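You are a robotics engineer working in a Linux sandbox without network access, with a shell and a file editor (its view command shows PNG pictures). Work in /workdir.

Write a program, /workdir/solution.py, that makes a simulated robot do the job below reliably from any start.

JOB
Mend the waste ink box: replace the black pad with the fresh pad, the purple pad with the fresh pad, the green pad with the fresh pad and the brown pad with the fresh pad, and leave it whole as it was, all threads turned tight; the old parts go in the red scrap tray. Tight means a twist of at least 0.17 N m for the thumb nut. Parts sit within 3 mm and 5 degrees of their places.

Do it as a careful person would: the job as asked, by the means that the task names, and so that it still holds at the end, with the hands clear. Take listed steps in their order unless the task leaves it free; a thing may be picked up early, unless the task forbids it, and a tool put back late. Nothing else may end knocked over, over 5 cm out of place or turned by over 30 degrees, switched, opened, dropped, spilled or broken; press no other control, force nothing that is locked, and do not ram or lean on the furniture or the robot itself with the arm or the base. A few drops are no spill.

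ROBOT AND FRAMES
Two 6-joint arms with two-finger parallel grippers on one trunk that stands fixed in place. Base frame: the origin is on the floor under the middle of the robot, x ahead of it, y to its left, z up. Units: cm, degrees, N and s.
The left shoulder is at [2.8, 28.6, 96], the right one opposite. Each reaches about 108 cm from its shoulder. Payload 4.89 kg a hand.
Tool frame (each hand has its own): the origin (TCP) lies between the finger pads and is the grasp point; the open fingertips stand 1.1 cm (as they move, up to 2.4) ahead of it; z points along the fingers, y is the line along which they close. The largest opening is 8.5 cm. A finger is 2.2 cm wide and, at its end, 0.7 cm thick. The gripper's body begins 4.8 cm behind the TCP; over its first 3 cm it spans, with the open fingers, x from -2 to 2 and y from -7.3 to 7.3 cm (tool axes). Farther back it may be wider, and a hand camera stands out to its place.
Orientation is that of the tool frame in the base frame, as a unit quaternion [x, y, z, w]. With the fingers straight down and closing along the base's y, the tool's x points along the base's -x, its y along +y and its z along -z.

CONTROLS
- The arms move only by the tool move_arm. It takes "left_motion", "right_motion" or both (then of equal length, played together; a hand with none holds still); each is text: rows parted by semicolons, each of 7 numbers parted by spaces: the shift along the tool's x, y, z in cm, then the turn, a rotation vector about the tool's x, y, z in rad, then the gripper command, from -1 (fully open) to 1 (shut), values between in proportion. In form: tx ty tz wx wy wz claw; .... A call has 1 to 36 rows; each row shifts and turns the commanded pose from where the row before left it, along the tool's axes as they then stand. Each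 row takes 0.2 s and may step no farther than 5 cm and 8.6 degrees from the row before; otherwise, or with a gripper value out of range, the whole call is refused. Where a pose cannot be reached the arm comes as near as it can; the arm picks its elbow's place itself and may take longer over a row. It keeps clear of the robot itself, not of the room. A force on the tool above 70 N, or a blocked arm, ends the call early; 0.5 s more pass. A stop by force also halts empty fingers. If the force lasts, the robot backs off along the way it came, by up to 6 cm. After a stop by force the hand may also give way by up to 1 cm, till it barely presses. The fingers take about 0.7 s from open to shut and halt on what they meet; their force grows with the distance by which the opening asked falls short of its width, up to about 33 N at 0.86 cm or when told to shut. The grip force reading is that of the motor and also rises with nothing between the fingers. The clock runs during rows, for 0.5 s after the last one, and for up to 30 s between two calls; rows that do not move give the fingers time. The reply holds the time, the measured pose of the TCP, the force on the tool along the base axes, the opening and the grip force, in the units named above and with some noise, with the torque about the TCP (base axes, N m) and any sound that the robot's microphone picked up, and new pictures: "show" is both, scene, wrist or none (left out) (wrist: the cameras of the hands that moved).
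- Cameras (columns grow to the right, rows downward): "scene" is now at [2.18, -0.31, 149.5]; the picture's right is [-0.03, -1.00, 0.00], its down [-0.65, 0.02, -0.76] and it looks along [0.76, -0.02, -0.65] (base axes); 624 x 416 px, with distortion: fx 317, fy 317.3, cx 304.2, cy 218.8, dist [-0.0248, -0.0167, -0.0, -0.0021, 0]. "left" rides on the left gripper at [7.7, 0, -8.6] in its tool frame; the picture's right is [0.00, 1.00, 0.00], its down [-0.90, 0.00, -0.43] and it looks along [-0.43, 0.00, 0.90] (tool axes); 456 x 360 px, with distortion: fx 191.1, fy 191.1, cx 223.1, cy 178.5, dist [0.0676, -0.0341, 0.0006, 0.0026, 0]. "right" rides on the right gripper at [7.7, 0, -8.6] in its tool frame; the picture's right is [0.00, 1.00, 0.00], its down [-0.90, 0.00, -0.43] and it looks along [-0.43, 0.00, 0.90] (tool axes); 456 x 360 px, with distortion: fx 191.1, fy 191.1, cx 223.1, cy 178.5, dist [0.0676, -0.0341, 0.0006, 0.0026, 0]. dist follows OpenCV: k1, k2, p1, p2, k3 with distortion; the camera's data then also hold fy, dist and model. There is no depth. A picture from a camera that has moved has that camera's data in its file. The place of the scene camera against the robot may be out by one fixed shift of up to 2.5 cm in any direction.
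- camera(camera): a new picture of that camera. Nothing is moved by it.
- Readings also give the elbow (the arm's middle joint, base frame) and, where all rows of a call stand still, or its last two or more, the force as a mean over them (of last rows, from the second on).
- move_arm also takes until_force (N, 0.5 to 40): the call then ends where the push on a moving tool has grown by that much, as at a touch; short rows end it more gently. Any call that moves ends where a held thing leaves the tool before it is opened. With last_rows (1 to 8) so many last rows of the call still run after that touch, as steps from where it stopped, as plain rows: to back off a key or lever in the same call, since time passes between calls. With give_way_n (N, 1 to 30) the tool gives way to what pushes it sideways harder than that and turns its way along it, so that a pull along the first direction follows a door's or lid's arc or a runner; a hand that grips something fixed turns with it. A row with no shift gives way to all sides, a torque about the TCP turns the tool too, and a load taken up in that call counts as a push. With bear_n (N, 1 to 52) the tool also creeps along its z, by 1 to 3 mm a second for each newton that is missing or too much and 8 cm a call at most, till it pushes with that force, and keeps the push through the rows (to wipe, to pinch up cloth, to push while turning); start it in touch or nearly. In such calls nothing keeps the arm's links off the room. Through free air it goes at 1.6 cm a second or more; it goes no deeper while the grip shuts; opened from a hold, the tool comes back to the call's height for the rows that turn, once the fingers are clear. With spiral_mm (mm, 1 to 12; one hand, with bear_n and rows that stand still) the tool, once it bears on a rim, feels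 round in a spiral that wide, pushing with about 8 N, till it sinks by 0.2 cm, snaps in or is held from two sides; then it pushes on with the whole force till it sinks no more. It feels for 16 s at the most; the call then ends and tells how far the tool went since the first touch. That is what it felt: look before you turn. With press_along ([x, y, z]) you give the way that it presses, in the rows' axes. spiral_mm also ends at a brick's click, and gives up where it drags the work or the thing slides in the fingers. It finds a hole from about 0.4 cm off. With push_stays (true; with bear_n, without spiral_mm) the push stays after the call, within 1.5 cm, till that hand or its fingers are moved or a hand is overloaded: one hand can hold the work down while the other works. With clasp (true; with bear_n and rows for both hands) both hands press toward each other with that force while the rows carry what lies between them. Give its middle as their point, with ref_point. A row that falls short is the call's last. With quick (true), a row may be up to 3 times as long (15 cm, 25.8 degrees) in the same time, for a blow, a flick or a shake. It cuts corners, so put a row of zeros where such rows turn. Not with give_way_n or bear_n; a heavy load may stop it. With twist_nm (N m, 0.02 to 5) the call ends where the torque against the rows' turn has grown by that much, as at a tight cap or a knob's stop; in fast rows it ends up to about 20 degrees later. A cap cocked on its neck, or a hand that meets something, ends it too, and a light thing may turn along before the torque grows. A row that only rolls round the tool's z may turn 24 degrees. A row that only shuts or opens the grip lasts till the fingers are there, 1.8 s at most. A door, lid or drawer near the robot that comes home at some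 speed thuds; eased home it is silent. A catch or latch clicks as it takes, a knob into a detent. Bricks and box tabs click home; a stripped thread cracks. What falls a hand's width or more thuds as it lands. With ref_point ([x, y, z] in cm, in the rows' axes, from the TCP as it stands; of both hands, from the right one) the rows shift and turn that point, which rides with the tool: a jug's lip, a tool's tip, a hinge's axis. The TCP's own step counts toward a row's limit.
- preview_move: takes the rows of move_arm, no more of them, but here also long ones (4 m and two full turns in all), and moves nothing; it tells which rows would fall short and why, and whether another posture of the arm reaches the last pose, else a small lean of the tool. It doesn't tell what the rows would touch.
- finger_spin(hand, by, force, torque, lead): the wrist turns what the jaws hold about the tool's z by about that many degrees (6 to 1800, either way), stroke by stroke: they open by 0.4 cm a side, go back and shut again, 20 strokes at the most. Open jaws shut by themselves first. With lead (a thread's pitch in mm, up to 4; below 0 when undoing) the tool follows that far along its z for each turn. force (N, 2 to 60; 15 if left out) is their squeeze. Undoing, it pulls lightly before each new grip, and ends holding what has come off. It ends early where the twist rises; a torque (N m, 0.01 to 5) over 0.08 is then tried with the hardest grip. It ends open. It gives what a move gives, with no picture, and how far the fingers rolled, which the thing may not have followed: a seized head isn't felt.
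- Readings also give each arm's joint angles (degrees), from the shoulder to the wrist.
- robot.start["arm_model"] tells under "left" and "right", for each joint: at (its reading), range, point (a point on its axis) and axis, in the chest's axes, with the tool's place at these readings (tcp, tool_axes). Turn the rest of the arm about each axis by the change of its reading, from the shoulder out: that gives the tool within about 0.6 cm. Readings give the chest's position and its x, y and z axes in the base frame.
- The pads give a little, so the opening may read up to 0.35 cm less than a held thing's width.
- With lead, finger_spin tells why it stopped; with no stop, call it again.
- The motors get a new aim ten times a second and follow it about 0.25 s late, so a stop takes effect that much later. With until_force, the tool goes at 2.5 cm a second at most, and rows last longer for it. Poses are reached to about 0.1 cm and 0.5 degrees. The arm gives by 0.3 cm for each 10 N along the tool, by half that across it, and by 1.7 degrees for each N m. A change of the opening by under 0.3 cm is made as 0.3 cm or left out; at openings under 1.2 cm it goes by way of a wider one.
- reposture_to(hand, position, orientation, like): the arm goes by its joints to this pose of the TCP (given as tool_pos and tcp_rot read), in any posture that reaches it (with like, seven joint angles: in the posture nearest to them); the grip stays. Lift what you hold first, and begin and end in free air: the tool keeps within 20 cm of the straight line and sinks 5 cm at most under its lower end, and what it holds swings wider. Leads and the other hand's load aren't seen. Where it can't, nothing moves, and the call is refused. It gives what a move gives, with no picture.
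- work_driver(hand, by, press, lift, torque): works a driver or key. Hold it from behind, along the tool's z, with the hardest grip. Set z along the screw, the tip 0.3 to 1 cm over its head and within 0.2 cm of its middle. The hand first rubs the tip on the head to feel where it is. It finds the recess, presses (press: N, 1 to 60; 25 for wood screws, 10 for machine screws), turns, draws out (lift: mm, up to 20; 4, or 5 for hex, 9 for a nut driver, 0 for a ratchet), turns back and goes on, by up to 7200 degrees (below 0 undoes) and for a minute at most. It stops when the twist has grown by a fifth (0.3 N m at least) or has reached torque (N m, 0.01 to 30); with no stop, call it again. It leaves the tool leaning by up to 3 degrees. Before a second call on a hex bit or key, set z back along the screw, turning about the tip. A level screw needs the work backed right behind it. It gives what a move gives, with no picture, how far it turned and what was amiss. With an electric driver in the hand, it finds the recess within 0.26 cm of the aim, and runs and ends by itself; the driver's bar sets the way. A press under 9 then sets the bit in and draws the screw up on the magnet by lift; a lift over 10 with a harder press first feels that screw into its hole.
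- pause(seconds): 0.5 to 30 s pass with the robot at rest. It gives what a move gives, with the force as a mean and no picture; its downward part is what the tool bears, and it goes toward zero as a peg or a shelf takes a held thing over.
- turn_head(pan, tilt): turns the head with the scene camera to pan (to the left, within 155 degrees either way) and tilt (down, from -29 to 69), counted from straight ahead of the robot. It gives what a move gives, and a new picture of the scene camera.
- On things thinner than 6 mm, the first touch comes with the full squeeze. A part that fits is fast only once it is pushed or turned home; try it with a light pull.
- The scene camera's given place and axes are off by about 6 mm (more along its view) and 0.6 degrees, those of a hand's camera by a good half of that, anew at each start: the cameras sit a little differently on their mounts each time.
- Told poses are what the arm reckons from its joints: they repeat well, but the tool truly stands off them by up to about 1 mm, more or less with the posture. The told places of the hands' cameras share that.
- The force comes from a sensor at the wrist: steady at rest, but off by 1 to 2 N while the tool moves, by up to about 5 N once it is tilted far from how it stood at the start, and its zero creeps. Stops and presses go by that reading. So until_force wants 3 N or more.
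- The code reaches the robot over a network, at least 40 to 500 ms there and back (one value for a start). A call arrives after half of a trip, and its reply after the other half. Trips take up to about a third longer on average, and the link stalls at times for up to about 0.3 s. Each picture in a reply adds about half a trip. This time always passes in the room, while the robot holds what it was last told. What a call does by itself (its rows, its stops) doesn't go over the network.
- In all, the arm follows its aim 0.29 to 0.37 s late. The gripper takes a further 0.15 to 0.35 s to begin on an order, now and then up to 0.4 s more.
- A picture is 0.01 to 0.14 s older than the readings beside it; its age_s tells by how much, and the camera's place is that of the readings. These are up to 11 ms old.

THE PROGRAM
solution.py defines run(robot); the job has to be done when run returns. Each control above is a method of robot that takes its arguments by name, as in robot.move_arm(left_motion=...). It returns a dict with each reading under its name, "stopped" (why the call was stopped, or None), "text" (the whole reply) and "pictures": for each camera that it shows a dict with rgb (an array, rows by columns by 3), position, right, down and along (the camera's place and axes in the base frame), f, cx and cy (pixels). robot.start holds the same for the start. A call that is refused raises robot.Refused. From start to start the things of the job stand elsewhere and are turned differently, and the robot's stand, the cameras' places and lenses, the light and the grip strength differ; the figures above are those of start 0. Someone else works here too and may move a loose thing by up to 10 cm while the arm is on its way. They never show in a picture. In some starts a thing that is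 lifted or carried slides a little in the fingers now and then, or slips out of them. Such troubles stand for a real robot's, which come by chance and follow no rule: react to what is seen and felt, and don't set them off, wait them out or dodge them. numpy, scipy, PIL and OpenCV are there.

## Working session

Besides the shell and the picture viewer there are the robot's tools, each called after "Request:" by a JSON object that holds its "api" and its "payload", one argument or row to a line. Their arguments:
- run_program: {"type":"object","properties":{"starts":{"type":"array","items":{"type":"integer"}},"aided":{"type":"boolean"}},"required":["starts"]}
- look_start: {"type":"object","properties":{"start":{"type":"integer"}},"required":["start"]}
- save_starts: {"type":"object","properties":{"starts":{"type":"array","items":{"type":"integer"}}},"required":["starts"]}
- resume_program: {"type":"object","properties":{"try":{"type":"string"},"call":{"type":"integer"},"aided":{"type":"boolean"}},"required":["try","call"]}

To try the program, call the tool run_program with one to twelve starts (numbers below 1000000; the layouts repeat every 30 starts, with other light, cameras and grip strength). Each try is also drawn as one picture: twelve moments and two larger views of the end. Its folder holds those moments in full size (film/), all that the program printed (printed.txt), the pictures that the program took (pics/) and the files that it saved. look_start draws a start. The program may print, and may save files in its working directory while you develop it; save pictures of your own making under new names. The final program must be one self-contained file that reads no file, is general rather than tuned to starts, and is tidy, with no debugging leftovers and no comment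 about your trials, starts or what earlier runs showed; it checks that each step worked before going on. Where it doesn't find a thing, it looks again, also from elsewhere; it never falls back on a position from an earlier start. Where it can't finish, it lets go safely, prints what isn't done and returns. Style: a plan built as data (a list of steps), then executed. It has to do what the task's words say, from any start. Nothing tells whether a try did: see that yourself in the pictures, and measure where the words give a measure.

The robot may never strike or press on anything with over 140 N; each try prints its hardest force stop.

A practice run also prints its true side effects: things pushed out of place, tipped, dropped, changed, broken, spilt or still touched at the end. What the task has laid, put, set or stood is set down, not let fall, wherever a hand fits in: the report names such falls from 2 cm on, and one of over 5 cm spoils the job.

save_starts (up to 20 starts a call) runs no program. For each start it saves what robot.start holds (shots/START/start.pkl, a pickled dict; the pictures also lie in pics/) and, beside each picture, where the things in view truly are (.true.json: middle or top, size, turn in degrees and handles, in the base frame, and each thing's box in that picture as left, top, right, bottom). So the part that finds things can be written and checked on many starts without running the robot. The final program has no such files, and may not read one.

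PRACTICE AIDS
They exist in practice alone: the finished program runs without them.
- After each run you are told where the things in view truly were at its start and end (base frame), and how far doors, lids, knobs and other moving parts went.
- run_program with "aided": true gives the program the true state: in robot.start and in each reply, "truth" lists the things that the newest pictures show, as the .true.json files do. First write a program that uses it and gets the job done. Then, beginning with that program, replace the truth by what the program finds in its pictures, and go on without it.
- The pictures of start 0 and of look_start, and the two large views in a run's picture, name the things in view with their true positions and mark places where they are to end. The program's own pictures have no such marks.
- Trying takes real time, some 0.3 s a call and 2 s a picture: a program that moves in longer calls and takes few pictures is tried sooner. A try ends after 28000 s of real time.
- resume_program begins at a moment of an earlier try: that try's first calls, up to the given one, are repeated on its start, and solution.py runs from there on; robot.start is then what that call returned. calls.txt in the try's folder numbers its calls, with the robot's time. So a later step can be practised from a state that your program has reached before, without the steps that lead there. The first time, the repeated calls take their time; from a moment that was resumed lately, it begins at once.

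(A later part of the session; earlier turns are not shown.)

```bash
cd /workdir && cat src/f_arm.py src/g_bench.py
```

```text
# ------------------------------------------------------------------ the arms

class Trouble(Exception):
    """Something didn't work out; the step may be tried again."""


class Arm(Mount):
    """One arm with its hand and camera. Poses are in the box's frame."""

    def __init__(self, robot, side, readings):
        super().__init__()
        self.robot, self.side, self.readings = robot, side, readings
        self.opening = WIDEST
        self.load = self.hold = None     # the thing in the hand, and its pose in the tool's frame
        self.parked = False
        model = readings["arm_model"][side]
        point, axis = np.array(model["point"]), np.array(model["axis"])
        bones = point[[3, 4]] - point[[1, 3]]
        self.shoulder = point[0] + readings["chest position"]
        self.span = np.linalg.norm(np.cross(bones, axis[1]), axis=1).sum()
        self.sidestep = (point[5] - point[0]) @ axis[1]
        self.wrist_length = abs((point[6] - point[5]) @ axis[5])
        self.hand_length = abs((model["tcp"] - point[5]) @ axis[6])

    def reading(self, name):
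        return self.readings[f"{self.side}_{name}"]

    @property
    def tool(self):
        told = shift(*self.reading("tool_pos"))
        told[:3, :3] = Rotation.from_quat(self.reading("tcp_rot")).as_matrix()
        return inverse(self.frame) @ told

    def posture(self, tools):
        """For tool poses: the stretch to spare, the last joint's angle, and the centres of the two wrist joints."""
        shoulder = carry(inverse(self.frame), self.shoulder[None])[0]
        outer = place_of(tools) - self.hand_length * tools[..., :3, 2]
        way = outer - shoulder
        pan = np.arctan2(way[..., 1], way[..., 0]) - np.arcsin(np.clip(self.sidestep / np.hypot(way[..., 0], way[..., 1]), -1, 1))
        across = np.stack([-np.sin(pan), np.cos(pan), np.zeros_like(pan)], -1)
        link = np.cross(tools[..., :3, 2], across)
        link /= np.linalg.norm(link, axis=-1, keepdims=True) + 1e-9
        inner = outer - self.wrist_length * link
        spare = self.span - np.linalg.norm(inner - self.sidestep * across - shoulder, axis=-1)
        roll = np.degrees(np.arctan2((link * tools[..., :3, 1]).sum(-1), -(link * tools[..., :3, 0]).sum(-1)))
        return spare, roll, np.stack([outer, inner])

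    def strain(self, tools, least=0.6):
        """About 0 where the poses are easy to reach, more where they are hard, infinite where they can't be had."""
        spare, roll, wrists = self.posture(tools)
        clear = np.min([block.distance(wrists) for block in BACKDROP], (0, 1)) > 6.5
        can = clear & (spare > least) & (np.abs(roll) < 152) & (np.abs(yaw_of(tools)) < 172)
        return np.where(can, ramp(spare, 3.0, 0.5) + 0.5 * (roll / 150) ** 2, np.inf)

    def skin(self):
        points = hand_skin(round(max(self.opening, self.reading("width")), 1))
        return np.vstack([points, carry(self.hold, self.load.kind.skin)]) if self.load else points

    def send(self, steps, **how):
        """Plays rows of shifts and turns. Returns the reply."""
        claw = 1 - 2 * self.opening / WIDEST
        rows = ";".join(" ".join(f"{value:.5f}" for value in (*step, claw)) for step in steps)
        reply = self.robot.move_arm(**{f"{self.side}_motion": rows}, **how)
        self.readings.update(reply)
        if self.load and not self.grips():
            thing = self.load
            self.let_go()
            thing.lost = True
            raise Trouble(f"the {thing.name} slipped out of the fingers")
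        return reply

    def play(self, poses, **how):
        """Leads the tool through the poses. Returns why it was stopped, if it was."""
        for first in range(0, len(poses), 36):
            chain = np.concatenate([[self.tool], poses[first:first + 36]])
            steps = inverse(chain[:-1]) @ chain[1:]
            stopped = self.send(np.hstack([place_of(steps), Rotation.from_matrix(steps[:, :3, :3]).as_rotvec()]), **how)["stopped"]
            if stopped:
                return stopped
        return None

    def glide(self, end, stride=1.2, **how):
        return self.play(line(self.tool, end, stride), **how)

    def swing(self, degrees, stride=23.9, **how):
        """Turns the hand about its own axis, to the left as seen from above. Returns why it was stopped, if it was."""
        count = max(1, int(np.ceil(abs(degrees) / stride)))
        return self.send([(0, 0, 0, 0, 0, -np.radians(degrees) / count)] * count, **how)["stopped"]

    def grip(self, opening):
        self.opening = min(opening, WIDEST)
        self.send(np.zeros((1, 6)))

    def grips(self):
        return self.reading("width") > self.opening + 0.15

    def take(self, thing, hold):
        self.load, self.hold, thing.held = thing, hold, True

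    def let_go(self):
        """Notes that the load is no longer held, and where it was last."""
        self.load.pose, self.load.held = self.tool @ self.hold, False
        self.load = self.hold = None

    def look(self):
        picture = self.send(np.zeros((1, 6)), show="wrist")["pictures"][self.side]
        view = View(picture, self, self.tool, self.reading("width"))
        view.balance(board_points(1.5))
        return view


# ------------------------------------------------------- planning the moves

TRAVEL_HEIGHT = 7.5                      # of the empty fingers over the board: above all that stands on it
CARRY_HEIGHT = 4.7                       # of a load's underside: just above the pads
FINGER_ROOM = 1.4                        # how much wider than a thing the fingers open

Goal = namedtuple("Goal", "places prices steepest tight", defaults=(56.0, False))
Move = namedtuple("Move", "price arm thing hold width place goal")


def grasps(thing):
    """Ways to grip a thing from above: its poses in the tool's frame, its widths between the fingers, and prices."""
    up = int(np.abs(thing.pose[2, :3]).argmax())
    order = [(up + 1) % 3, (up + 2) % 3, up]
    level = np.eye(4)[:, order + [3]] @ (UPRIGHT if thing.pose[2, up] > 0 else HALF_TURNS[2])
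    size = thing.kind.size[order]
    yaw, tilt, bite = grid(np.arange(0, 360, 30 if thing.kind is NUT and up == 2 else 90),
                           [0, -7, 7, -14, 14, -21, 21, -28, 28, -35, 35, -45, 45, -55], thing.kind.bites)
    width = np.where(yaw % 180 == 0, size[1], size[0])
    yaw, tilt, bite, width = (values[width < WIDEST - FINGER_ROOM] for values in (yaw, tilt, bite, width))
    lean = np.radians(tilt)
    ahead = (bite / 2 - FINGER_HALF * np.abs(np.sin(lean))) / np.cos(lean) - fingertip(width - thing.kind.squeeze / 2)
    tools = level @ tool_pose(np.outer((size[2] - bite) / 2, UP), yaw, tilt) @ shift(z=ahead)
    return inverse(tools), width, (tilt / 25) ** 2 + 0.5 * (max(thing.kind.bites) - bite)


def route(arm, goal, blocks):
    """Tool poses that lead to the goal, or to just above it if it lies low: up, then across as low as is safe."""
    points, start = arm.skin(), arm.tool
    stride, height = (3.0, CARRY_HEIGHT) if arm.load else (4.4, TRAVEL_HEIGHT)

    def lifted(poses, level):
        return raised(poses, np.maximum(level - carry(poses, points)[..., 2].min(-1), 0))

    def along(corners, level, step):
        return [lifted(line(a, b, step, 7.5), level) for a, b in zip(corners, corners[1:])]

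    for level, front in itertools.product(height + np.arange(0.0, 8.0, 1.0), (None, -6.5, -11.0)):
        corners = [lifted(start, level), lifted(goal, level)]
        if front is not None:
            corners[1:1] = [shift(x=min(0.0, front - pose[0, 3])) @ pose for pose in corners]
        trial = np.concatenate([corners[:1], *along(corners, level, 1.2)])
        if np.isfinite(arm.strain(trial[1:], least=0.0)).all() and room(carry(trial, points), blocks, 1.5).min() > 0.3:
            legs = [line(start, corners[0], 1.5), *along(corners, level, stride)]
            legs = [leg for leg, before in zip(legs, [start, *corners]) if gap(before, leg[-1]) > 0.3 or len(leg) > 1] or legs[-1:]
            return np.concatenate([np.concatenate([leg, leg[-1:]]) for leg in legs])[:-1]
    raise Trouble("there is no free way for the hand")


class Bench:
    """What is known of the things, and how the arms can move them."""

    def __init__(self, arms):
        self.arms = arms
        self.nut = Thing("thumb nut", NUT, "yellow", NUT_SEAT, lost=False)
        self.cover = Thing("cover", COVER, "blue", COVER_SEAT, lost=False)
        self.tray = Thing("scrap tray", TRAY, "red")
        self.fresh = [Thing("fresh pad", PAD, "white") for _ in BAYS]
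        self.old, self.bays = {}, {}     # by the old pads' colours, once the box is open

    def things(self):
        return [self.tray, self.cover, self.nut, *self.fresh, *self.old.values()]

    def lying(self):
        return [thing for thing in self.things() if not thing.lost and not thing.held]

    def blocks(self, without=None):
        return [BOARD, *BACKDROP, *FITTINGS, *[block for thing in self.lying() if thing is not without for block in thing.blocks()]]

    def surface(self, spacing):
        """Points where a thing could come to rest: on the board, in the tray, or on the box and the other things."""
        points = board_points(spacing)
        solids = [block for thing in self.lying() for block in thing.blocks()[:1]]
        for block in sorted(FITTINGS[:1] + solids, key=lambda block: block.high[2]):
            points[block.distance(points * (1, 1, 0) + UP * (block.low[2] + block.high[2]) / 2) < 0, 2] = block.high[2]
        return points

    def in_tray(self, thing):
        offset = place_of(inverse(self.tray.pose) @ thing.pose)
        return not thing.lost and not thing.held and (np.abs(offset) < TRAY.size / 2 + (-1.2, -1.2, 1.0)).all()

    def on_board(self, thing):
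        return thing in self.lying() and thing.pose[2, 3] - thing.kind.height(thing.pose) / 2 < 1.0 and not thing.in_box()

    # Goals: the places where a thing may be put, each with a price.

    def free_places(self, thing, floor, yaws, rests):
        """Poses in which the thing rests on one of the floor's points with room around it, and that room."""
        level, places, rooms = floor[0, 2], [], []
        blocks = [block for block in self.blocks(thing) if block.high[2] > level + 0.1]
        for rest in rests:
            half = np.abs(rest[:3, :3]) @ thing.kind.size / 2
            frames = (shift(*floor.T)[:, None] @ turn(2, yaws)).reshape(-1, 4, 4)
            space = room(carry(frames, skin((*-half[:2], 0.3), (*half[:2], 0.3), 1.4)), blocks)
            places.append(frames[space > 0.35] @ shift(z=half[2]) @ rest)
            rooms.append(space[space > 0.35])
        return np.concatenate(places), np.concatenate(rooms)

    def aside(self, thing):
        """Somewhere on the board, out of the way of the other things."""
        places, space = self.free_places(thing, board_points(1.2), np.arange(-90, 91, 15 if thing.kind is COVER else 30), [thing.lie()])
        hub, wanted = (shift(0, -11, 0), 1.0) if thing.kind is NUT else (shift(-11, -5, 0), 1.8)
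        return cheapest(places, 0.12 * gap(places, hub) + 1.5 * ramp(space, wanted, 0.3) + angle_between(places, thing.lie()) / 240)

    def scrap(self, thing):
        """In the tray, close to its walls or to other pads so that there is room for all."""
        spots = np.stack(grid(np.arange(-7.0, 7.1, 0.7), np.arange(-4.9, 5.0, 0.7), [TRAY_FLOOR - TRAY.size[2] / 2]), -1)
        floor = carry(self.tray.pose, spots)
        floor[:, 2] = TRAY_FLOOR
        heading = np.degrees(np.arctan2(self.tray.pose[1, 0], self.tray.pose[0, 0]))
        places, space = self.free_places(thing, floor, heading + np.arange(0, 360, 90), [thing.lie()])
        return cheapest(places, 0.5 * np.abs(space - 0.8) + 0.05 * gap(places, shift(-6, 0, 0)))

    def stopover(self, thing, rests, toward):
        """On the board in front of the box, to be gripped anew."""
        places, space = self.free_places(thing, board_points(2.0), np.arange(0, 360, 30), rests)
        hub = shift(-10, toward[1, 3] / 2, 0)
        return cheapest(places, 0.08 * gap(places, hub) + 1.5 * ramp(space, 2.5, 0.3) + 0.7 * np.abs(places[:, 1, 0]))

    @staticmethod
    def seat(pose, steepest=23.0):
        return lambda thing: Goal(pose @ thing.kind.twins, np.zeros(len(thing.kind.twins)), steepest, tight=True)

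    # Moves: which hand takes a thing how, and puts it where.

    def crowding(self, thing, tools, widths):
        """A price for how near the hand comes to other things; infinite where it would touch."""
        prices, blocks = np.zeros(len(tools)), self.blocks(thing)
        loose = [block for block in blocks if block.margin > 0.2]
        for width in np.unique(widths):
            points = carry(tools[widths == width], hand_skin(width + FINGER_ROOM, width - thing.kind.squeeze / 2))
            prices[widths == width] = np.where(room(points, blocks, 1.0) > 0, ramp(room(points, loose, 1.5), 0.8, 0.0), np.inf)
        return prices

    def moves(self, thing, goal):
        """The moves that take a thing to its goal in one go, the better ones first."""
        places, place_prices, steepest, _ = goal(thing)
        if thing.held:
            arms = [arm for arm in self.arms if arm.load is thing]
            holds, prices = arms[0].hold[None], np.zeros(1)
            widths = np.array([thing.kind.size[np.abs(holds[0, 1, :3]).argmax()] if thing.kind is not NUT else NUT.size[0]])
        else:
            arms = self.arms
            holds, widths, prices = grasps(thing)
            prices = prices + self.crowding(thing, thing.pose @ inverse(holds), widths)
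            prices = np.array([prices + reach_price(arm, thing.pose @ inverse(holds)) + 0.5 * arm.parked + (arm is not arms[0])
                               for arm in arms])
        prices = prices.reshape(len(arms), -1)
        steepness = np.degrees(np.arccos(np.clip(-places[:, 2, :3] @ holds[:, 2, :3].T, -1, 1)))
        who, where, how = np.nonzero(np.isfinite(prices)[:, None] & (steepness < steepest))
        ends = places[where] @ inverse(holds)[how]
        totals = prices[who, how] + place_prices[where] + (steepness[where, how] / 25) ** 2
        for index, arm in enumerate(arms):
            totals[who == index] += reach_price(arm, ends[who == index])
        order = np.argsort(totals)[:min(np.isfinite(totals).sum(), 3000)]
        for first in range(0, len(order), 150):
            batch = order[first:first + 150]
            full = totals[batch] + self.crowding(thing, ends[batch], widths[how[batch]])
            for price, i in sorted(zip(full[np.isfinite(full)], batch[np.isfinite(full)])):
                yield Move(price, arms[who[i]], thing, holds[how[i]], widths[how[i]], places[where[i]], goal)

    def best_move(self, thing, goal):
        return next(self.moves(thing, goal), None)

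    def next_move(self, things, goal):
        """The best move that takes one of the things to the goal, or else to where such a move can begin."""
        direct = [move for move in (self.best_move(thing, goal) for thing in things) if move]
        if direct:
            return min(direct, key=lambda move: move.price)
        fallback = None
        for thing in things:
            places = goal(thing).places
            if not len(places):
                continue
            for rests in ([HALF_TURNS[0], HALF_TURNS[2]], [thing.lie()]):
                tried = []
                for move in self.moves(thing, lambda it, rests=rests: self.stopover(it, rests, places[0])):
                    if any(gap(move.place, other) < 3 and angle_between(move.place, other @ HALF_TURNS).min() < 20 for other in tried):
                        continue
                    if self.after(move, goal):
                        return move
                    fallback = fallback or (move if gap(move.place, thing.pose) > 4 else None)
                    tried.append(move.place)
                    if len(tried) == 8:
                        break
        if fallback:
            return fallback
        raise Trouble(f"no hand can move the {things[0].name}")

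    def after(self, move, goal):
        """The best move to the goal once this one is made."""
        before, move.thing.pose = move.thing.pose, move.place
        onward = self.best_move(move.thing, goal)
        move.thing.pose = before
        return onward


def cheapest(places, prices, count=900):
    order = np.argsort(prices)[:count]
    return Goal(places[order], prices[order])


def reach_price(arm, tools):
    """The strain of an arm at these poses and on the way down to them."""
    return np.maximum(arm.strain(tools), arm.strain(raised(tools, 6.0)))
```

```bash
cd /workdir && cat src/h_job.py
```

```text
# ------------------------------------------------------------------- the job

FOUND, STILL_THERE = 0.5, 0.35           # merits that a new sighting needs, and a look at a known place
TOUCH = 3.5                              # N
NUT_GRIP = 2.0                           # height of the TCP over the nut's middle while it is turned
STROKE = 280.0
TIGHT, AIMED_TWIST = 0.17, 0.28          # N m
PARKING = {"left": (50.0, 42.0, 105.0), "right": (50.0, -42.0, 105.0)}
HEAD_TURNS = [(0, 42), (-25, 42), (25, 42), (0, 30)]
LOOKOUTS = [(5, 0), (20, 0), (-19, 0), (0, 50), (16, -50), (-14, 50)]     # along the board, and the hand's yaw


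class Job:
    def __init__(self, robot):
        self.robot = robot
        readings = dict(robot.start)
        self.arms = [Arm(robot, side, readings) for side in PARKING]
        self.bench = Bench(self.arms)
        self.located, self.gauged, self.tight = False, [], False

    # Getting about.

    def park(self, arm):
        if arm.parked:
            return
        pose = inverse(arm.frame) @ tool_pose(PARKING[arm.side])
        arm.play(route(arm, pose, self.bench.blocks()) if self.located else line(arm.tool, pose, 4.4))
        if gap(arm.tool, pose) > 3.0:
            raise Trouble(f"the {arm.side} arm didn't get clear")
        arm.parked = True

    def go(self, arm, goal):
        """Brings the tool to the goal, or over it if it lies low, with the other arm out of the way."""
        for other in self.arms:
            if other is not arm:
                self.park(other)
        arm.parked = False
        path = route(arm, goal, self.bench.blocks())
        if arm.play(path) or gap(arm.tool, path[-1]) > 0.8:
            raise Trouble(f"the {arm.side} hand was held up on its way")

    def lower(self, arm, end, slow=0.0, beyond=0.0):
        """Lowers the tool to a pose, the last part slowly, till it touches. Returns how far above the pose it is."""
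        arm.glide(raised(end, arm.tool[2, 3] - end[2, 3]))
        brake = raised(end, min(slow, arm.tool[2, 3] - end[2, 3]))
        arm.play(np.concatenate([line(arm.tool, brake, 0.5), line(brake, raised(end, -beyond), 0.17)]), until_force=TOUCH)
        return arm.tool[2, 3] - end[2, 3]

    def rise(self, arm):
        """Straight up, till the hand and its load are above the things on the board."""
        low = carry(arm.tool, arm.skin())[:, 2].min()
        height = CARRY_HEIGHT if arm.load else TRAVEL_HEIGHT
        if low < height - 0.3:
            arm.glide(raised(arm.tool, height - low), 0.8)

    def viewpoint(self, arm, target, distance, yaw=0.0, leans=np.arange(0.0, 41.0, 4.0)):
        """A tool pose that points at the target, leaning no more than the arm needs; None if there is none."""
        way = target - carry(inverse(arm.frame), arm.shoulder[None])[0]
        heading = np.degrees(np.arctan2(way[1], way[0]))
        poses = tool_pose(target, heading, leans) @ turn(2, heading - yaw) @ shift(z=-distance)
        fit = np.isfinite(arm.strain(poses, least=1.5)) & (room(carry(poses, hand_skin(WIDEST)), self.bench.blocks()) > 1.0)
        return poses[fit.argmax()] if fit.any() else None

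    def look_at(self, target, distance, yaw=0.0, arms=None):
        """A picture of the target, by the hand that is at work if it can take it."""
        for steepest, arm in itertools.product((25.0, 41.0), arms or sorted(self.gauged, key=lambda arm: arm.parked)):
            pose = self.viewpoint(arm, np.array(target, float), distance, yaw, np.arange(8.0 * (distance > 15), steepest, 4.0))
            if pose is not None:
                self.go(arm, pose)
                arm.opening = WIDEST
                return arm.look()
        raise Trouble("no hand can look there")

    # Keeping track of the things.

    def review(self, view, target=None):
        """Checks the loose things that the picture should show, and seeks lost ones. Tells whether any has moved."""
        moved = False
        for thing in self.bench.lying():
            blocks = self.bench.blocks(thing)
            if thing is target or (not thing.in_box() and well_seen(view, thing, blocks)):
                merit, pose = judge(view, thing.kind, thing.colour, thing.pose, (0.3, 0.3, 0.05, 0, 0, 4 * (thing.kind is not NUT)), blocks)
                strayed = gap(pose, thing.pose) > 0.6
                thing.lost = merit < STILL_THERE
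                if not thing.lost and (thing is target or strayed):
                    thing.pose, moved = pose, moved or strayed
        return self.seek(view) or moved

    def seek(self, view):
        """Looks for the lost things in a picture. Tells whether one has turned up in a new place."""
        moved = False
        lost = [thing for thing in self.bench.things() if thing.lost]
        for colour in dict.fromkeys(thing.colour for thing in lost):
            wanted = [thing for thing in lost if thing.colour == colour]
            kind, blocks = wanted[0].kind, self.bench.blocks()
            floor = self.bench.surface(0.5 if kind is TRAY else 0.3)
            for merit, pose in sightings(view, kind, colour, floor[in_range(view, floor)], blocks, len(wanted)):
                others = [block for other in self.bench.lying() if other.colour == colour for block in other.blocks()]
                if wanted and merit > FOUND and room(carry(pose, kind.skin * 0.5)[None], others)[0] > -0.3:
                    thing = min(wanted, key=lambda it: np.inf if it.pose is None else gap(it.pose, pose))
                    wanted.remove(thing)
                    if thing.pose is not None:
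                        pose = pose @ HALF_TURNS[angle_between(pose @ HALF_TURNS[:2], thing.pose).argmin()]
                    moved = moved or thing.pose is None or gap(pose, thing.pose) > 0.6
                    thing.pose, thing.lost = pose, False
        return moved

    def survey(self):
        """Looks over the board, from one place after another, till nothing is lost."""
        for along, yaw in LOOKOUTS:
            if self.all_found():
                return
            self.review(self.look_at((-2.0, along, 0.0), 21.5, yaw))

    def all_found(self):
        return not any(thing.lost for thing in self.bench.things())

    def regauge_load(self, arm, view):
        """Checks in a picture how the load sits in the fingers. Tells whether it has slid."""
        return False

    # Picking up and putting down.

    def bring(self, things, goal):
        """Takes one of the things to the goal, by way of the board if one grip won't do. Returns that thing."""
        for _ in range(6):
            self.survey()
            present = [thing for thing in things if not thing.lost]
            if not present or self.bench.tray.lost:
                raise Trouble(f"the {self.bench.tray.name if present else things[0].name} is nowhere to be seen")
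            move = self.bench.next_move(present, goal)
            if self.pick(move):
                self.put(move)
                things = [move.thing]
                if move.goal is goal:
                    return move.thing
        raise Trouble(f"the {things[0].name} can't be brought to its place")

    def pick(self, move):
        """Grips the thing and lifts it. Tells False, with nothing touched, if things are no longer where they were."""
        arm, thing = move.arm, move.thing
        self.go(arm, thing.pose @ inverse(move.hold))
        arm.opening = move.width + FINGER_ROOM
        if self.review(arm.look(), thing) or thing.lost:
            return False
        if self.lower(arm, thing.pose @ inverse(move.hold)) > 0.3:
            self.rise(arm)
            thing.lost = not thing.in_box()
            raise Trouble(f"the fingers met something over the {thing.name}")
        along = inverse(arm.tool @ move.hold) @ thing.pose
        arm.grip(move.width - thing.kind.squeeze)
        if not arm.grips() or arm.reading("width") > move.width + 0.3:
            arm.grip(move.width + FINGER_ROOM)
            self.rise(arm)
            thing.lost = not thing.in_box()
            raise Trouble(f"the fingers didn't shut on the {thing.name} as they should")
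        slip = move.hold[:3, :3] @ place_of(along) * (1, 0, 1)
        arm.take(thing, shift(*slip) @ move.hold)
        self.rise(arm)
        return True

    def put(self, move):
        """Carries the load to the move's place, sets it down and looks at it."""
        arm, thing = move.arm, move.thing
        for _ in range(4):
            self.go(arm, move.place @ inverse(arm.hold))
            view = arm.look()
            slid = self.regauge_load(arm, view)
            if not self.review(view) and not slid:
                break
            move = self.bench.best_move(thing, move.goal)
            if move is None:
                raise Trouble(f"the {thing.name} can't be set down as it is held")
        end, tight = move.place @ inverse(arm.hold), move.goal(thing).tight
        left = self.lower(arm, end, slow=2.6 if tight else 0.8, beyond=0.5)
        if tight and left > 0.5:
            down = -arm.tool[2, :3]
            arm.send(np.zeros((2, 6)), bear_n=6, spiral_mm=4, press_along=[round(float(value), 4) for value in down])
            left = arm.tool[2, 3] - end[2, 3]
        if left > 0.9:
            self.rise(arm)
            raise Trouble(f"the {thing.name} doesn't go down into its place")
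        arm.let_go()
        thing.pose = move.place
        arm.grip(move.width + FINGER_ROOM)
        self.rise(arm)
        self.review(arm.look(), thing)

    def free_hands(self):
        """Sets down on the board whatever a hand still holds."""
        for arm in self.arms:
            if arm.load:
                thing = arm.load
                move = self.bench.best_move(thing, lambda it: self.bench.stopover(it, [it.lie()], arm.tool))
                if move is None:
                    raise Trouble(f"there is no room to set the {thing.name} down")
                self.put(move)

    # The steps. Each has a check that tells whether it is done.

    def find_box(self):
        """Finds the box roughly with the head's camera, then better from a hand."""
        for arm in self.arms:
            self.park(arm)
        for head in [None, *HEAD_TURNS]:
            reply = self.robot.turn_head(pan=head[0], tilt=head[1]) if head else self.robot.camera(camera="scene")
            for frame in box_guesses(View(reply["pictures"]["scene"], Mount())):
                for arm in self.arms:
                    arm.frame = frame
                self.arms.sort(key=lambda arm: -arm.posture(tool_pose((0, 0, 10)))[0])
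                view = self.look_at((-2.0, 0.0, 0.0), 21.5, arms=self.arms[:1])
                floor = np.stack(grid(np.arange(-8, 6, 0.35), np.arange(-7, 7, 0.35), [RIM_HEIGHT]), -1)
                for merit, pose in sightings(view, COVER, "blue", floor, (), 1, np.arange(-30.0, 31.0, 5.0), height_doubt=0.7)[:1]:
                    if merit > FOUND:
                        for arm in self.arms:
                            arm.frame = frame @ shift(z=COVER_SEAT[2, 3] - pose[2, 3]) @ pose @ inverse(COVER_SEAT)
                        self.located = True
                        return
                self.park(self.arms[0])

    def box_found(self):
        return self.located

    def feel_nut(self, arm, doubt):
        """Touches the top of the nut with the fingertips; returns how far it lies above its seat."""
        opening = 1.2
        end = tool_pose((0, 0, STUD_TOP + fingertip(opening)))
        self.go(arm, raised(end, doubt + 0.5))
        arm.grip(opening)
        left = self.lower(arm, end, slow=doubt, beyond=doubt)
        self.rise(arm)
        if left < 0.2 - doubt:
            raise Trouble("the top of the nut can't be felt")
        return left

    def gauge(self, rank):
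        """Measures the box's frame for one hand, and that hand's camera, from several sides; the first hand also feels its height."""
        arm = self.arms[rank]
        arm.frame, arm.fix = self.arms[0].frame, np.eye(4)
        views = [self.look_at((-2.0, 0.0, 0.0), 21.5, arms=[arm])]
        views += [self.look_at((0.0, 0.0, RIM_HEIGHT), 9.0, yaw, [arm]) for yaw in (-80.0, 0.0, 80.0)]
        met = calibrate(views, arm, height_known=rank > 0)
        if rank == 0 and met > FOUND:
            arm.frame = arm.frame @ shift(z=self.feel_nut(arm, 1.5))
            met = calibrate(views, arm, height_known=True)
        if met < FOUND:
            self.located = rank > 0
            raise Trouble("the box doesn't look as it should")
        self.gauged.append(arm)

    def is_gauged(self, rank):
        return self.arms[rank] in self.gauged

    def grip_nut(self, arm, rise, yaw, opening):
        """Opens the fingers round the nut on its stud, swings the hand to the yaw, and grips."""
        pose = tool_pose(place_of(NUT_SEAT) + UP * (rise + NUT_GRIP), yaw)
        if gap(arm.tool, pose) > 1.0:
            self.go(arm, pose)
            arm.grip(NUT.size[0] + FINGER_ROOM)
            if self.lower(arm, pose) > 0.3:
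                self.rise(arm)
                raise Trouble("the fingers don't go down round the nut")
        else:
            arm.grip(NUT.size[0] + 1.1)
            arm.swing(yaw - yaw_of(arm.tool))
            arm.glide(pose)
        arm.grip(opening)
        if not arm.grips():
            arm.grip(NUT.size[0] + FINGER_ROOM)
            self.rise(arm)
            self.bench.nut.lost = True
            raise Trouble("the nut isn't between the fingers")

    def stroke_middle(self, arm):
        """The yaw at which the wrist is in the middle of its range, over the stud."""
        return arm.posture(tool_pose((0, 0, 8)))[1]

    def nut_is_fast(self, arm):
        """Pulls lightly at the gripped nut."""
        return bool(arm.glide(raised(arm.tool, 0.6), 0.1, until_force=5.0))

    def take_nut_off(self):
        arm, nut = self.arms[0], self.bench.nut
        if nut.lost or not nut.sits(NUT_SEAT, within=1.0, degrees=181):
            self.bring([nut], self.bench.aside)
            return
        for count in range(14):
            rise = min(count * PITCH * STROKE / 360, THREAD_START)
            self.grip_nut(arm, rise, self.stroke_middle(arm) - STROKE / 2, 1.6 if count == 0 else 1.95)
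            arm.swing(STROKE)
            if not self.nut_is_fast(arm):
                break
        else:
            raise Trouble("the nut doesn't come off")
        arm.grip(NUT.size[0] - NUT.squeeze)
        arm.take(nut, inverse(tool_pose(UP * NUT_GRIP)))
        arm.glide(raised(arm.tool, 1.0), 0.5)
        move = self.bench.best_move(nut, self.bench.aside)
        if move is None:
            raise Trouble("there is no room for the nut")
        self.put(move)

    def nut_off(self):
        return self.bench.on_board(self.bench.nut)

    def take_cover_off(self):
        self.bring([self.bench.cover], self.bench.aside)

    def cover_off(self):
        return self.bench.on_board(self.bench.cover)

    def tell_pads_apart(self):
        """Finds the bay of each old pad by its colour."""
        for yaw, distance in ((0.0, 10.0), (40.0, 13.0), (-40.0, 13.0)):
            view = self.look_at((0.0, 0.0, RIM_HEIGHT), distance, yaw)
            blocks = self.bench.blocks() + [Block(bay, PAD.size) for bay in BAYS]
            match = np.array([view.colour_match(PAD.fine, colour, BAYS, blocks) for colour in OLD_COLOURS])
            order = max(itertools.permutations(range(len(BAYS))), key=lambda bays: match[range(len(bays)), bays].sum())
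            if np.sort(match[range(len(order)), order])[1] > 0.3:
                for colour, bay in zip(OLD_COLOURS, order):
                    self.bench.bays[colour] = BAYS[bay]
                    self.bench.old[colour] = Thing(f"{colour} pad", PAD, colour, BAYS[bay], lost=False)
                return

    def pads_told_apart(self):
        return bool(self.bench.old)

    def scrap_pad(self, colour):
        self.bring([self.bench.old[colour]], self.bench.scrap)

    def pad_scrapped(self, colour):
        return self.bench.in_tray(self.bench.old[colour])

    def fit_pad(self, colour):
        spare = [pad for pad in self.bench.fresh if not any(pad.sits(bay) for bay in BAYS)]
        self.bring([pad for pad in spare if pad.in_box()] or spare, self.bench.seat(self.bench.bays[colour]))

    def pad_fitted(self, colour):
        return any(pad.sits(self.bench.bays[colour]) for pad in self.bench.fresh)

    def put_cover_on(self):
        self.bring([self.bench.cover], self.bench.seat(COVER_SEAT))

    def cover_on(self):
        return self.bench.cover.sits(COVER_SEAT)

    def screw_nut_on(self):
        arm, nut = self.arms[0], self.bench.nut
        if not nut.sits(NUT_SEAT, within=1.0, degrees=181):
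            self.bring([nut], self.bench.seat(raised(NUT_SEAT, THREAD_START), steepest=2.0))
        middle = self.stroke_middle(arm)
        for count in range(16):
            rise = max(THREAD_START - count * PITCH * STROKE / 360, 0.0)
            self.grip_nut(arm, rise, middle + STROKE / 2, 1.95)
            arm.glide(raised(arm.tool, -0.1))
            if arm.swing(-STROKE, 14.0, twist_nm=0.08):
                break
        else:
            raise Trouble("the nut doesn't run down its thread")
        self.grip_nut(arm, 0.0, middle + 40.0, 1.4)
        stopped = arm.swing(-80.0, 2.5, twist_nm=AIMED_TWIST)
        twist = arm.reading("torque")[2]
        arm.grip(NUT.size[0] + FINGER_ROOM)
        self.rise(arm)
        nut.pose = NUT_SEAT
        self.tight = bool(stopped) and self.feel_nut(arm, 0.8) < 0.2

    def nut_tight(self):
        return self.tight

    def clear_hands(self):
        for arm in self.arms:
            self.park(arm)

    def hands_clear(self):
        return all(arm.parked and not arm.load for arm in self.arms)

    def carry_out(self, step):
        """Works at a step till its check holds. Tells whether it does."""
        for _ in range(ATTEMPTS):
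            if step.check(self, *step.about):
                return True
            try:
                self.free_hands()
                step.action(self, *step.about)
            except (Trouble, self.robot.Refused) as trouble:
                print(f"While trying to {step.aim}: {trouble}")
        return step.check(self, *step.about)

    def give_up(self):
        """Leaves the hands empty and out of the way, as far as that can be done."""
        for action in (self.free_hands, self.clear_hands):
            try:
                action()
            except (Trouble, self.robot.Refused) as trouble:
                print(f"While giving up: {trouble}")


def in_range(view, points):
    """Whether the camera is near enough to the points, and high enough over them, to tell what lies there."""
    sight = place_of(view.pose) - points
    distance = np.linalg.norm(sight, axis=-1)
    return (distance < 45.0) & (sight[..., 2] > 0.55 * distance)


def well_seen(view, thing, blocks):
    _, _, facing, seen = view.facing_edges(thing.kind.coarse, thing.pose, blocks)
    return in_range(view, place_of(thing.pose)) and seen.sum() > 0.6 * facing.sum()
```

```bash
cd /workdir && cat src/i_plan.py build.py spy.py mock.py rp.py
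```

```text
# ------------------------------------------------------------------ the plan

OLD_COLOURS = ["black", "purple", "green", "brown"]
ATTEMPTS = 5

Step = namedtuple("Step", "aim action check about", defaults=((),))

PLAN = [
    Step("find the box", Job.find_box, Job.box_found),
    Step("measure the box from the nearer hand", Job.gauge, Job.is_gauged, (0,)),
    Step("measure the box from the other hand", Job.gauge, Job.is_gauged, (1,)),
    Step("find the tray and the fresh pads", Job.survey, Job.all_found),
    Step("take the thumb nut off", Job.take_nut_off, Job.nut_off),
    Step("take the cover off", Job.take_cover_off, Job.cover_off),
    Step("tell the old pads apart", Job.tell_pads_apart, Job.pads_told_apart),
    *[step for colour in OLD_COLOURS for step in (
        Step(f"put the {colour} pad in the scrap tray", Job.scrap_pad, Job.pad_scrapped, (colour,)),
        Step(f"fit a fresh pad in place of the {colour} one", Job.fit_pad, Job.pad_fitted, (colour,)))],
    Step("put the cover on", Job.put_cover_on, Job.cover_on),
    Step("screw the thumb nut on tight", Job.screw_nut_on, Job.nut_tight),
    Step("take the hands clear", Job.clear_hands, Job.hands_clear),
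]


def run(robot):
    job = Job(robot)
    for index, step in enumerate(PLAN):
        if not job.carry_out(step):
            job.give_up()
            print("Not done: " + "; ".join(step.aim for step in PLAN[index:-1]) + ".")
            return
    print("The box is mended.")
import glob,sys
src=''.join(open(f).read() for f in sorted(glob.glob('/workdir/src/[a-i]_*.py')))
open('/workdir/clean.py','w').write(src)
extra=''.join('\n\n'+open(f).read() for f in sys.argv[1:])
open('/workdir/solution.py','w').write(src+extra)
import pickle, time, traceback
class Spy:
    def __init__(s, robot):
        s.robot, s.start, s.Refused, s.n = robot, robot.start, robot.Refused, 0
        s.f = open('log.pkl', 'wb'); pickle.dump(('start', {}, robot.start), s.f); s.t = 0
    def __getattr__(s, name):
        def call(**kw):
            r = getattr(s.robot, name)(**kw); s.n += 1; s.t = r.get('t', s.t)
            pickle.dump((name, kw, r), s.f); s.f.flush()
            return r
        return call
_run, _carry = run, Job.carry_out
def _carry_out(self, step):
    ok = _carry(self, step)
    if not ok or 'scrap' not in step.aim: print('%s@%d/%.0f' % (step.aim.split()[0] if ok else 'FAILED ' + step.aim, self.robot.n, self.robot.t), end=' ')
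    return ok
Job.carry_out = _carry_out
def run(robot):
    try: _run(Spy(robot))
    except Exception: print(traceback.format_exc()[-1200:])
# kinematic dry run of the planner: no physics, no pictures
import sys,time
from clean import *
import clean
from lay import *
class Fake:
    class Refused(Exception): pass
    def __init__(s,st):
        s.start=dict(st); s.rows=0; s.calls=0
        s.T={}
        for h in ('left','right'):
            T=shift(*st[h+'_tool_pos']); T[:3,:3]=Rotation.from_quat(st[h+'_tcp_rot']).as_matrix(); s.T[h]=T
    def move_arm(s,left_motion=None,right_motion=None,**kw):
        h='left' if left_motion else 'right'; rows=[list(map(float,r.split())) for r in (left_motion or right_motion).split(';')]
        assert len(rows)<=36
        for r in rows:
            assert np.linalg.norm(r[:3])<=5 and (np.linalg.norm(r[3:6])<=np.radians(8.6) or (not any(r[:5]) and abs(r[5])<=np.radians(24))),r
            s.T[h]=s.T[h]@nudge(r[:6])
        s.rows+=len(rows); s.calls+=1
        return {h+'_tool_pos':place_of(s.T[h]).copy(),h+'_tcp_rot':Rotation.from_matrix(s.T[h][:3,:3]).as_quat(),h+'_width':(1-rows[-1][6])*4.25+0.3,'stopped':'twist' if 'twist_nm' in kw else None}
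Arm.look=lambda s: s.send(np.zeros((1,6))) and None
class Dry(Job):
    def review(s,view,target=None): return False
    def regauge_load(s,arm,view): return False
    def lower(s,arm,end,slow=0,beyond=0): return Job.lower(s,arm,end,slow,0)
    def nut_is_fast(s,arm): arm.glide(raised(arm.tool,1.2)); return False
    def put(s,move):
        Job.put(s,move)
        end=move.place@inverse(move.hold)
        s.log.append('%s%s%s(%.0f,%.0f)%.0f'%(move.arm.side[0].upper(),'*' if 'next_move' in move.goal.__qualname__ else ':',move.thing.colour[:3],*place_of(move.place)[:2],np.degrees(np.arccos(-end[2,2]))))
def dry(n,rng=None,verbose=False):
    b,pads=layout(n); rb=Fake(start(n)); j=Dry(rb); j.log=[]
    for a in j.arms: j.park(a); a.frame=shift(b[0],b[1],74.6)
    j.arms.sort(key=lambda arm: -arm.posture(tool_pose((0, 0, 10)))[0]); j.located=True
    for a in j.arms:
        j.look_at((-2.0, 0.0, 0.0), 21.5, arms=[a]); [j.look_at((0.0, 0.0, RIM_HEIGHT), 9.0, yaw, [a]) for yaw in (-80.0, 0.0, 80.0)]; j.gauged.append(a)
    for along,yaw in LOOKOUTS: j.look_at((-2.0, along, 0.0), 21.5, yaw)
    rb.rows=rb.calls=0
    B=j.bench
    B.tray.pose,B.tray.lost=shift(-3.5,-21,1.4),False
    for t,(x,y,w) in zip(B.fresh,pads): t.pose,t.lost=shift(x-b[0],y-b[1],1.9)@turn(2,w+90),False
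    order=[3,2,1,0]
    if rng is not None:
        order=rng.permutation(4)
        for t in rng.choice(B.fresh,2):
            for _ in range(100):
                rest=PAD.rests[rng.choice([0,0,1,2])]
                p=shift(*(place_of(t.pose)[:2]+rng.uniform(-8,8,2)),PAD.height(rest)/2)@turn(2,rng.uniform(0,360))@rest
                if (place_of(p)[:2]>BOARD_LOW+1).all() and (place_of(p)[:2]<BOARD_HIGH-1).all() and room(carry(p,PAD.skin)[None],B.blocks(t)[1:])[0]>0.5: t.pose=p; break
    def tell(s):
        for c,i in zip(OLD_COLOURS,order): B.bays[c]=BAYS[i]; B.old[c]=Thing(c+' pad',PAD,c,BAYS[i],lost=False)
    t0=time.time()
    for step in PLAN[4:]:
        act=tell if step.action is Job.tell_pads_apart else step.action
        try: act(j,*step.about)
        except Trouble as e: j.log.append('FAIL %s: %s'%(step.aim,e)); break
        if not step.check(j,*step.about) and 'screw' not in step.aim: j.log.append('CHECK '+step.aim); break
    print(n,np.round(b[:2]).astype(int),'%.0fs cpu %.0fs sim'%(time.time()-t0,rb.rows*.2+rb.calls*.8),' '.join(j.log),flush=True)
    return j
if __name__=='__main__':
    for n in eval(sys.argv[1]): dry(n,np.random.default_rng(int(sys.argv[2])*100+n) if len(sys.argv)>2 else None)
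# offline replay of a logged run, with the source that the run used (or the present one)
import sys,pickle,glob,types,numpy as np,cv2
def read(run):
    f=open(glob.glob(f'/workdir/runs/{run}/log.pkl')[0],'rb'); out=[]
    while True:
        try: out.append(pickle.load(f))
        except EOFError: return out
def source(run=None):
    src=open(f'/workdir/runs/{run}/solution.py').read().split('import pickle, time, traceback')[0] if run else open('/workdir/clean.py').read()
    m=types.ModuleType('sol'); sys.modules['sol']=m; exec(compile(src,'sol','exec'),m.__dict__); return m
class End(BaseException): pass
class Replay:
    class Refused(Exception): pass
    def __init__(s,log): s.log=log; s.n=0; s.start=log[0][2]; s.truth=[]
    def __getattr__(s,name):
        def call(**kw):
            s.n+=1
            if s.n>=len(s.log): raise End('end of log')
            nm,k,r=s.log[s.n]
            if nm!=name or set(k)!=set(kw): raise End(f'diverged at {s.n}: {nm} {list(k)} / {name} {list(kw)}')
            if r.get('pictures'): s.truth=r.get('truth',[])
            s.last=r
            return r
        return call
def brief(log,a,b):
    from scipy.spatial.transform import Rotation as R
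    for i in range(a,min(b+1,len(log))):
        nm,k,r=log[i]; h='left' if 'left_motion' in k else 'right'
        if nm!='move_arm': print(i,nm); continue
        rows=k[h+'_motion'].split(';'); e=(R.from_quat(r[h+'_tcp_rot'])*R.from_quat([0,1,0,0]).inv()).as_euler('ZYX',degrees=True)
        ex=[f'{a}={v}' for a,v in r.items() if not a.startswith(('left_','right_','chest','head')) and 'joints allow' not in a and a not in('t','text','pictures','stopped','truth')]
        print(i,'%.0f'%r['t'],h[0],len(rows),{a:v for a,v in k.items() if 'motion' not in a} or '',r[h+'_tool_pos'],'%.1f %.1f %.1f'%tuple(e),'F',r[h+'_wrist_force'],'Tz',r[h+'_torque'][2],'w %.2f/%.2f'%(r[h+'_width'],(1-float(rows[-1].split()[6]))*4.25),'gf',r[h+'_grasp_force'],(r['stopped'] or '')[:150],*ex)
def draw(m,v,items=(),s=2,crop=None,gamma=0.7):
    im=cv2.resize((255*(v.rgb[:,:,::-1]/255)**gamma).astype(np.uint8),None,fx=s,fy=s,interpolation=cv2.INTER_CUBIC)
    for shape,pose,blocks in items:
        p,a,f,seen=v.facing_edges(shape,pose,blocks)
        for q in v.pixels(p[seen]): cv2.circle(im,tuple(np.round((q+.5)*s*16-8).astype(int)),14,(0,255,0),-1,cv2.LINE_AA,4)
    if crop: im=im[crop[1]*s:crop[3]*s,crop[0]*s:crop[2]*s]
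    return im
def sheet(ims,cols,out='/workdir/tmp/a.png'):
    ims=list(ims)
    while len(ims)%cols: ims.append(ims[0]*0)
    cv2.imwrite(out,np.vstack([np.hstack(ims[i:i+cols]) for i in range(0,len(ims),cols)]))
def pics(log,ns,s=1.5,cols=3):
    ims=[]
    for n in ns:
        p=list(log[n][2]['pictures'].values())[0]
        im=cv2.resize((255*(np.asarray(p['rgb'])[:,:,::-1]/255)**.7).astype(np.uint8),(int(456*s),int(360*s)),interpolation=cv2.INTER_CUBIC); cv2.putText(im,str(n),(3,16),0,.6,(0,255,255),1); ims.append(im)
    sheet(ims,cols)
def trace(run,own=True,lo=0,hi=9999,show=(),quiet=False):
    log=read(run); m=source(run if own else None); rb=Replay(log); ims=[]; rec=[]
    review=m.Job.review; judge=m.judge; depth=[0]; notes=[]
    def j(view,kind,colour,pose,doubt,blocks=()):
        r=judge(view,kind,colour,pose,doubt,blocks)
        if sys._getframe(1).f_code.co_name=='review': notes.append((colour,r[0],r[1]))
        return r
    m.judge=j
    def err(view,colour,pose):
        name={'white':'fresh pad','blue':'box cover','yellow':'thumb nut','red':'scrap tray'}.get(colour,colour+' pad')
        p=m.place_of(view.mount.frame@pose); c=[np.array(t['centre']) for t in rb.truth if t['name']==name]
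        return min((p-x for x in c),key=np.linalg.norm) if c else np.full(3,np.nan)
    def rv(self,view,target=None):
        notes.clear(); was=[t for t in self.bench.things() if t.lost]
        r=review(self,view,target)
        for c,me,p in notes: rec.append((rb.n,c,me,err(view,c,p),target is not None and target.colour==c and m.gap(target.pose,p)<1))
        if lo<=rb.n<=hi and not quiet:
            print(rb.n,'moved' if r else '',' '.join('%s%s %.2f/%.2f'%('*' if target and target.colour==c and m.gap(target.pose,p)<1 else '',c[:3],me,np.linalg.norm(err(view,c,p))) for c,me,p in notes),
              *['LOST '+t.colour for t in self.bench.things() if t.lost],*['FOUND %s %.2f'%(t.colour,np.linalg.norm(err(view,t.colour,t.pose))) for t in was if not t.lost])
        if rb.n in show: ims.append(draw(m,view,[(t.kind.fine,t.pose,self.bench.blocks(t)) for t in self.bench.things() if t.pose is not None and not t.held]))
        if rb.n>hi: raise End('')
        return r
    m.Job.review=rv
    try: m.run(rb)
    except End as e: print(e)
    if ims: sheet(ims,2)
    return rec
```

```bash
cd /workdir && cat ev.py evp.py ev7.py ds.py holds.py lay.py
```

```text
import sys,pickle,glob,numpy as np
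from clean import *
KIND={'blue':COVER,'yellow':NUT,'red':TRAY}
def scene(e):
    mt=Mount(); mt.frame,mt.fix=e['frame'],e['fix']
    v=View(e['pic'],mt,e['tool'],e['width']); v.balance(board_points(1.5))
    B=Bench([]); things=[]; load=None
    for c,p,yaw,tilt,size in e['truth']:
        t=Thing(c,KIND.get(c,PAD),c,inverse(mt.frame)@shift(*p)@turn(2,yaw+90),lost=False); t.tilt=tilt; things.append(t)
    if e['load']:
        P=e['tool']@e['hold']; c=[t for t in things if t.colour==e['load']]
        load=min(c,key=lambda t:gap(t.pose,P)); load.held=True
    B.things=lambda: things
    extra=[Block(P,load.kind.size+0.6)] if load else []
    return v,B,things,load,extra
def in_range(view, points):
    sight = place_of(view.pose) - points
    distance = np.linalg.norm(sight, axis=-1)
    return (distance < 45.0) & (sight[..., 2] > 0.55 * distance)
def search(v,B,t,extra):
    floor=B.surface(0.5 if t.kind is TRAY else 0.3); floor=floor[in_range(v,floor)]; bl=B.blocks()+extra
    s=sightings(v,t.kind,t.colour,resting_poses(v,t.kind,t.colour,floor,t.kind.rests,np.arange(0,180,9.),bl),(0.5,0.5,0.1,0,0,6),bl)
    s=sorted([(m-0.15*(p[2,3]-t.kind.height(p)/2>1.0),p) for m,p in s],key=lambda x:-x[0])
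    if t.kind is TRAY: return s if t.lost else []
    return [x for x in s if room(carry(x[1],t.kind.skin*0.6)[None],[b for o in B.lying() for b in o.blocks()]+extra+FITTINGS[:1])[0]>-0.3]
def one(e):
    v,B,things,load,extra=scene(e); out=[]; done=set()
    for t in things:
        if t.held or t.tilt>3: continue
        bl=B.blocks(t)+extra
        _,_,f,s=v.facing_edges(t.kind.coarse,t.pose,bl); share=s.sum()/f.sum()
        if not in_range(v,place_of(t.pose)) or share<0.2: continue
        me,p=judge(v,t.kind,t.colour,t.pose,(0.3,0.3,0.05,0,0,4*(t.kind is not NUT)),bl)
        r=dict(run=e['run'],n=e['n'],c=t.colour,box=t.in_box(),share=share,merit=me,err=gap(p,t.pose),hue=v.colour_match(t.kind.fine,t.colour,t.pose,bl),spill=0)
        if not t.in_box() and t.colour not in done and e['n']%2 and (e['run'][-2:]!='t2' or e['n']<112):
            done.add(t.colour)
            fs=search(v,B,t,extra) if t.colour in('white','black') else []; r['false']=fs[0][0] if fs else 0; r['fpose']=fs[0][1] if fs else None
            t.lost=True; s=search(v,B,t,extra); t.lost=False
            r['found']=(s[0][0],gap(s[0][1],t.pose)) if s else (0,99)
        out.append(r)
    return out
if __name__=='__main__':
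    from multiprocessing import Pool
    D=[e for f in sorted(glob.glob('tmp/ds_%s*.pkl'%sys.argv[1])) for e in pickle.load(open(f,'rb'))]
    R=sum(Pool(2).map(one,D,1),[]); pickle.dump(R,open('tmp/ev.pkl','wb'))
import pickle,numpy as np
R=pickle.load(open('tmp/ev.pkl','rb'))
q=lambda a:np.round(np.percentile(a,[0,10,50,90,100]),2).tolist() if len(a) else ''
for c in dict.fromkeys(r['c'] for r in R):
    for lo,hi in((.2,.45),(.45,.7),(.7,1.1)):
        S=[r for r in R if r['c']==c and lo<=r['share']<hi and not r['box']]
        if not S: continue
        F=[r for r in S if 'found' in r]
        print(c,lo,len(S),'merit',q([r['merit'] for r in S]),'err',q([r['err'] for r in S])[2:],'hue',q([r['hue'] for r in S])[:3],'spill',q([r['spill'] for r in S])[2:],'| right',q([r['found'][0] for r in F if r['found'][1]<.7])[:3],'wrong',[(r['run'][9:],r['n'],round(r['found'][0],2),round(r['found'][1],1)) for r in F if r['found'][1]>=.7 and r['found'][0]>.35])
    print('   false',[(r['run'][9:],r['n'],round(r['false'],2)) for r in R if r['c']==c and r.get('false',0)>.35])
import sys,rp,clean
from ev import *
D=[e for f in sorted(glob.glob('tmp/ds_010*.pkl')) for e in pickle.load(open(f,'rb')) if e['load']=='white']
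ims=[]
for e in D[::max(1,len(D)//8)][:8]:
    v,B,things,load,extra=scene(e)
    size=PAD.size.copy(); size[np.abs(e['hold'][1,:3]).argmax()]=e['width']
    v.clear[:]=1
    im=rp.draw(clean,v,[(cuboid(size,.5),load.pose,[])],s=4,crop=(165,140,285,260)); ims.append(im)
rp.sheet(ims,4)
# collects the pictures of logged runs with the true poses in the box frame
import rp,sys,pickle,numpy as np
NAMES={'fresh pad':'white','box cover':'blue','thumb nut':'yellow','scrap tray':'red',**{c+' pad':c for c in('black','purple','green','brown')}}
def go(run):
    log=rp.read(run); m=rp.source(run); rb=rp.Replay(log); look=m.Arm.look; out=[]; job=[]
    init=m.Job.__init__
    def ini(s,r): init(s,r); job.append(s)
    m.Job.__init__=ini
    def lk(arm):
        v=look(arm)
        if len(job[0].gauged)==2:
            out.append(dict(run=run,n=rb.n,pic=rb.last['pictures'][arm.side],frame=arm.frame,fix=arm.fix,tool=arm.tool,width=arm.reading('width'),
              load=arm.load and arm.load.colour,hold=arm.hold,truth=[(NAMES[t['name']],t['centre'],t['yaw'],t['tilt'],t['size']) for t in rb.truth if t['name'] in NAMES]))
        return v
    m.Arm.look=lk
    try: m.run(rb)
    except rp.End as e: print(e)
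    pickle.dump(out,open(f'/workdir/tmp/ds_{run}.pkl','wb')); print(run,len(out))
from multiprocessing import Pool
if __name__=='__main__': Pool(2).map(go,sys.argv[1:],1)
# true pose of the load against the believed one, at every look with a load
import rp,sys,numpy as np
NAMES={'white':'fresh pad','blue':'box cover','yellow':'thumb nut','red':'scrap tray'}
def go(run):
    log=rp.read(run); m=rp.source(run); rb=rp.Replay(log); look=m.Arm.look; out=[]
    def lk(arm):
        v=look(arm)
        if arm.load:
            P=arm.frame@arm.tool@arm.hold; name=NAMES.get(arm.load.colour,arm.load.colour+' pad')
            c=[t for t in rb.truth if t['name']==name]
            if c:
                t=min(c,key=lambda t:np.linalg.norm(np.array(t['centre'])-P[:3,3]))
                d=(arm.frame@arm.tool)[:3,:3].T@(np.array(t['centre'])-P[:3,3])
                out.append('%d %s %s t%s'%(rb.n,arm.load.colour[:3],np.round(d,2).tolist(),t['tilt']))
        return v
    m.Arm.look=lk
    try: m.run(rb)
    except rp.End as e: print(e)
    print(run,' | '.join(out))
from multiprocessing import Pool
if __name__=='__main__': Pool(4).map(go,sys.argv[1:])
import json,pickle,numpy as np
def layout(s):
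    th={}
    for c in ['scene','left','right']:
        for t in json.load(open(f'/workdir/shots/{s%30}/pics/000_{c}.true.json'))['things']:
            th[(t['name'],tuple(t.get('centre',t.get('top',[0]))))]=t
    pads=[(k[1][0],k[1][1],t['yaw']) for k,t in th.items() if k[0]=='fresh pad']
    box=[k[1] for k in th if k[0]=='box cover'][0]
    return box,pads
def start(s): return pickle.load(open(f'/workdir/shots/{s}/start.pkl','rb'))
```

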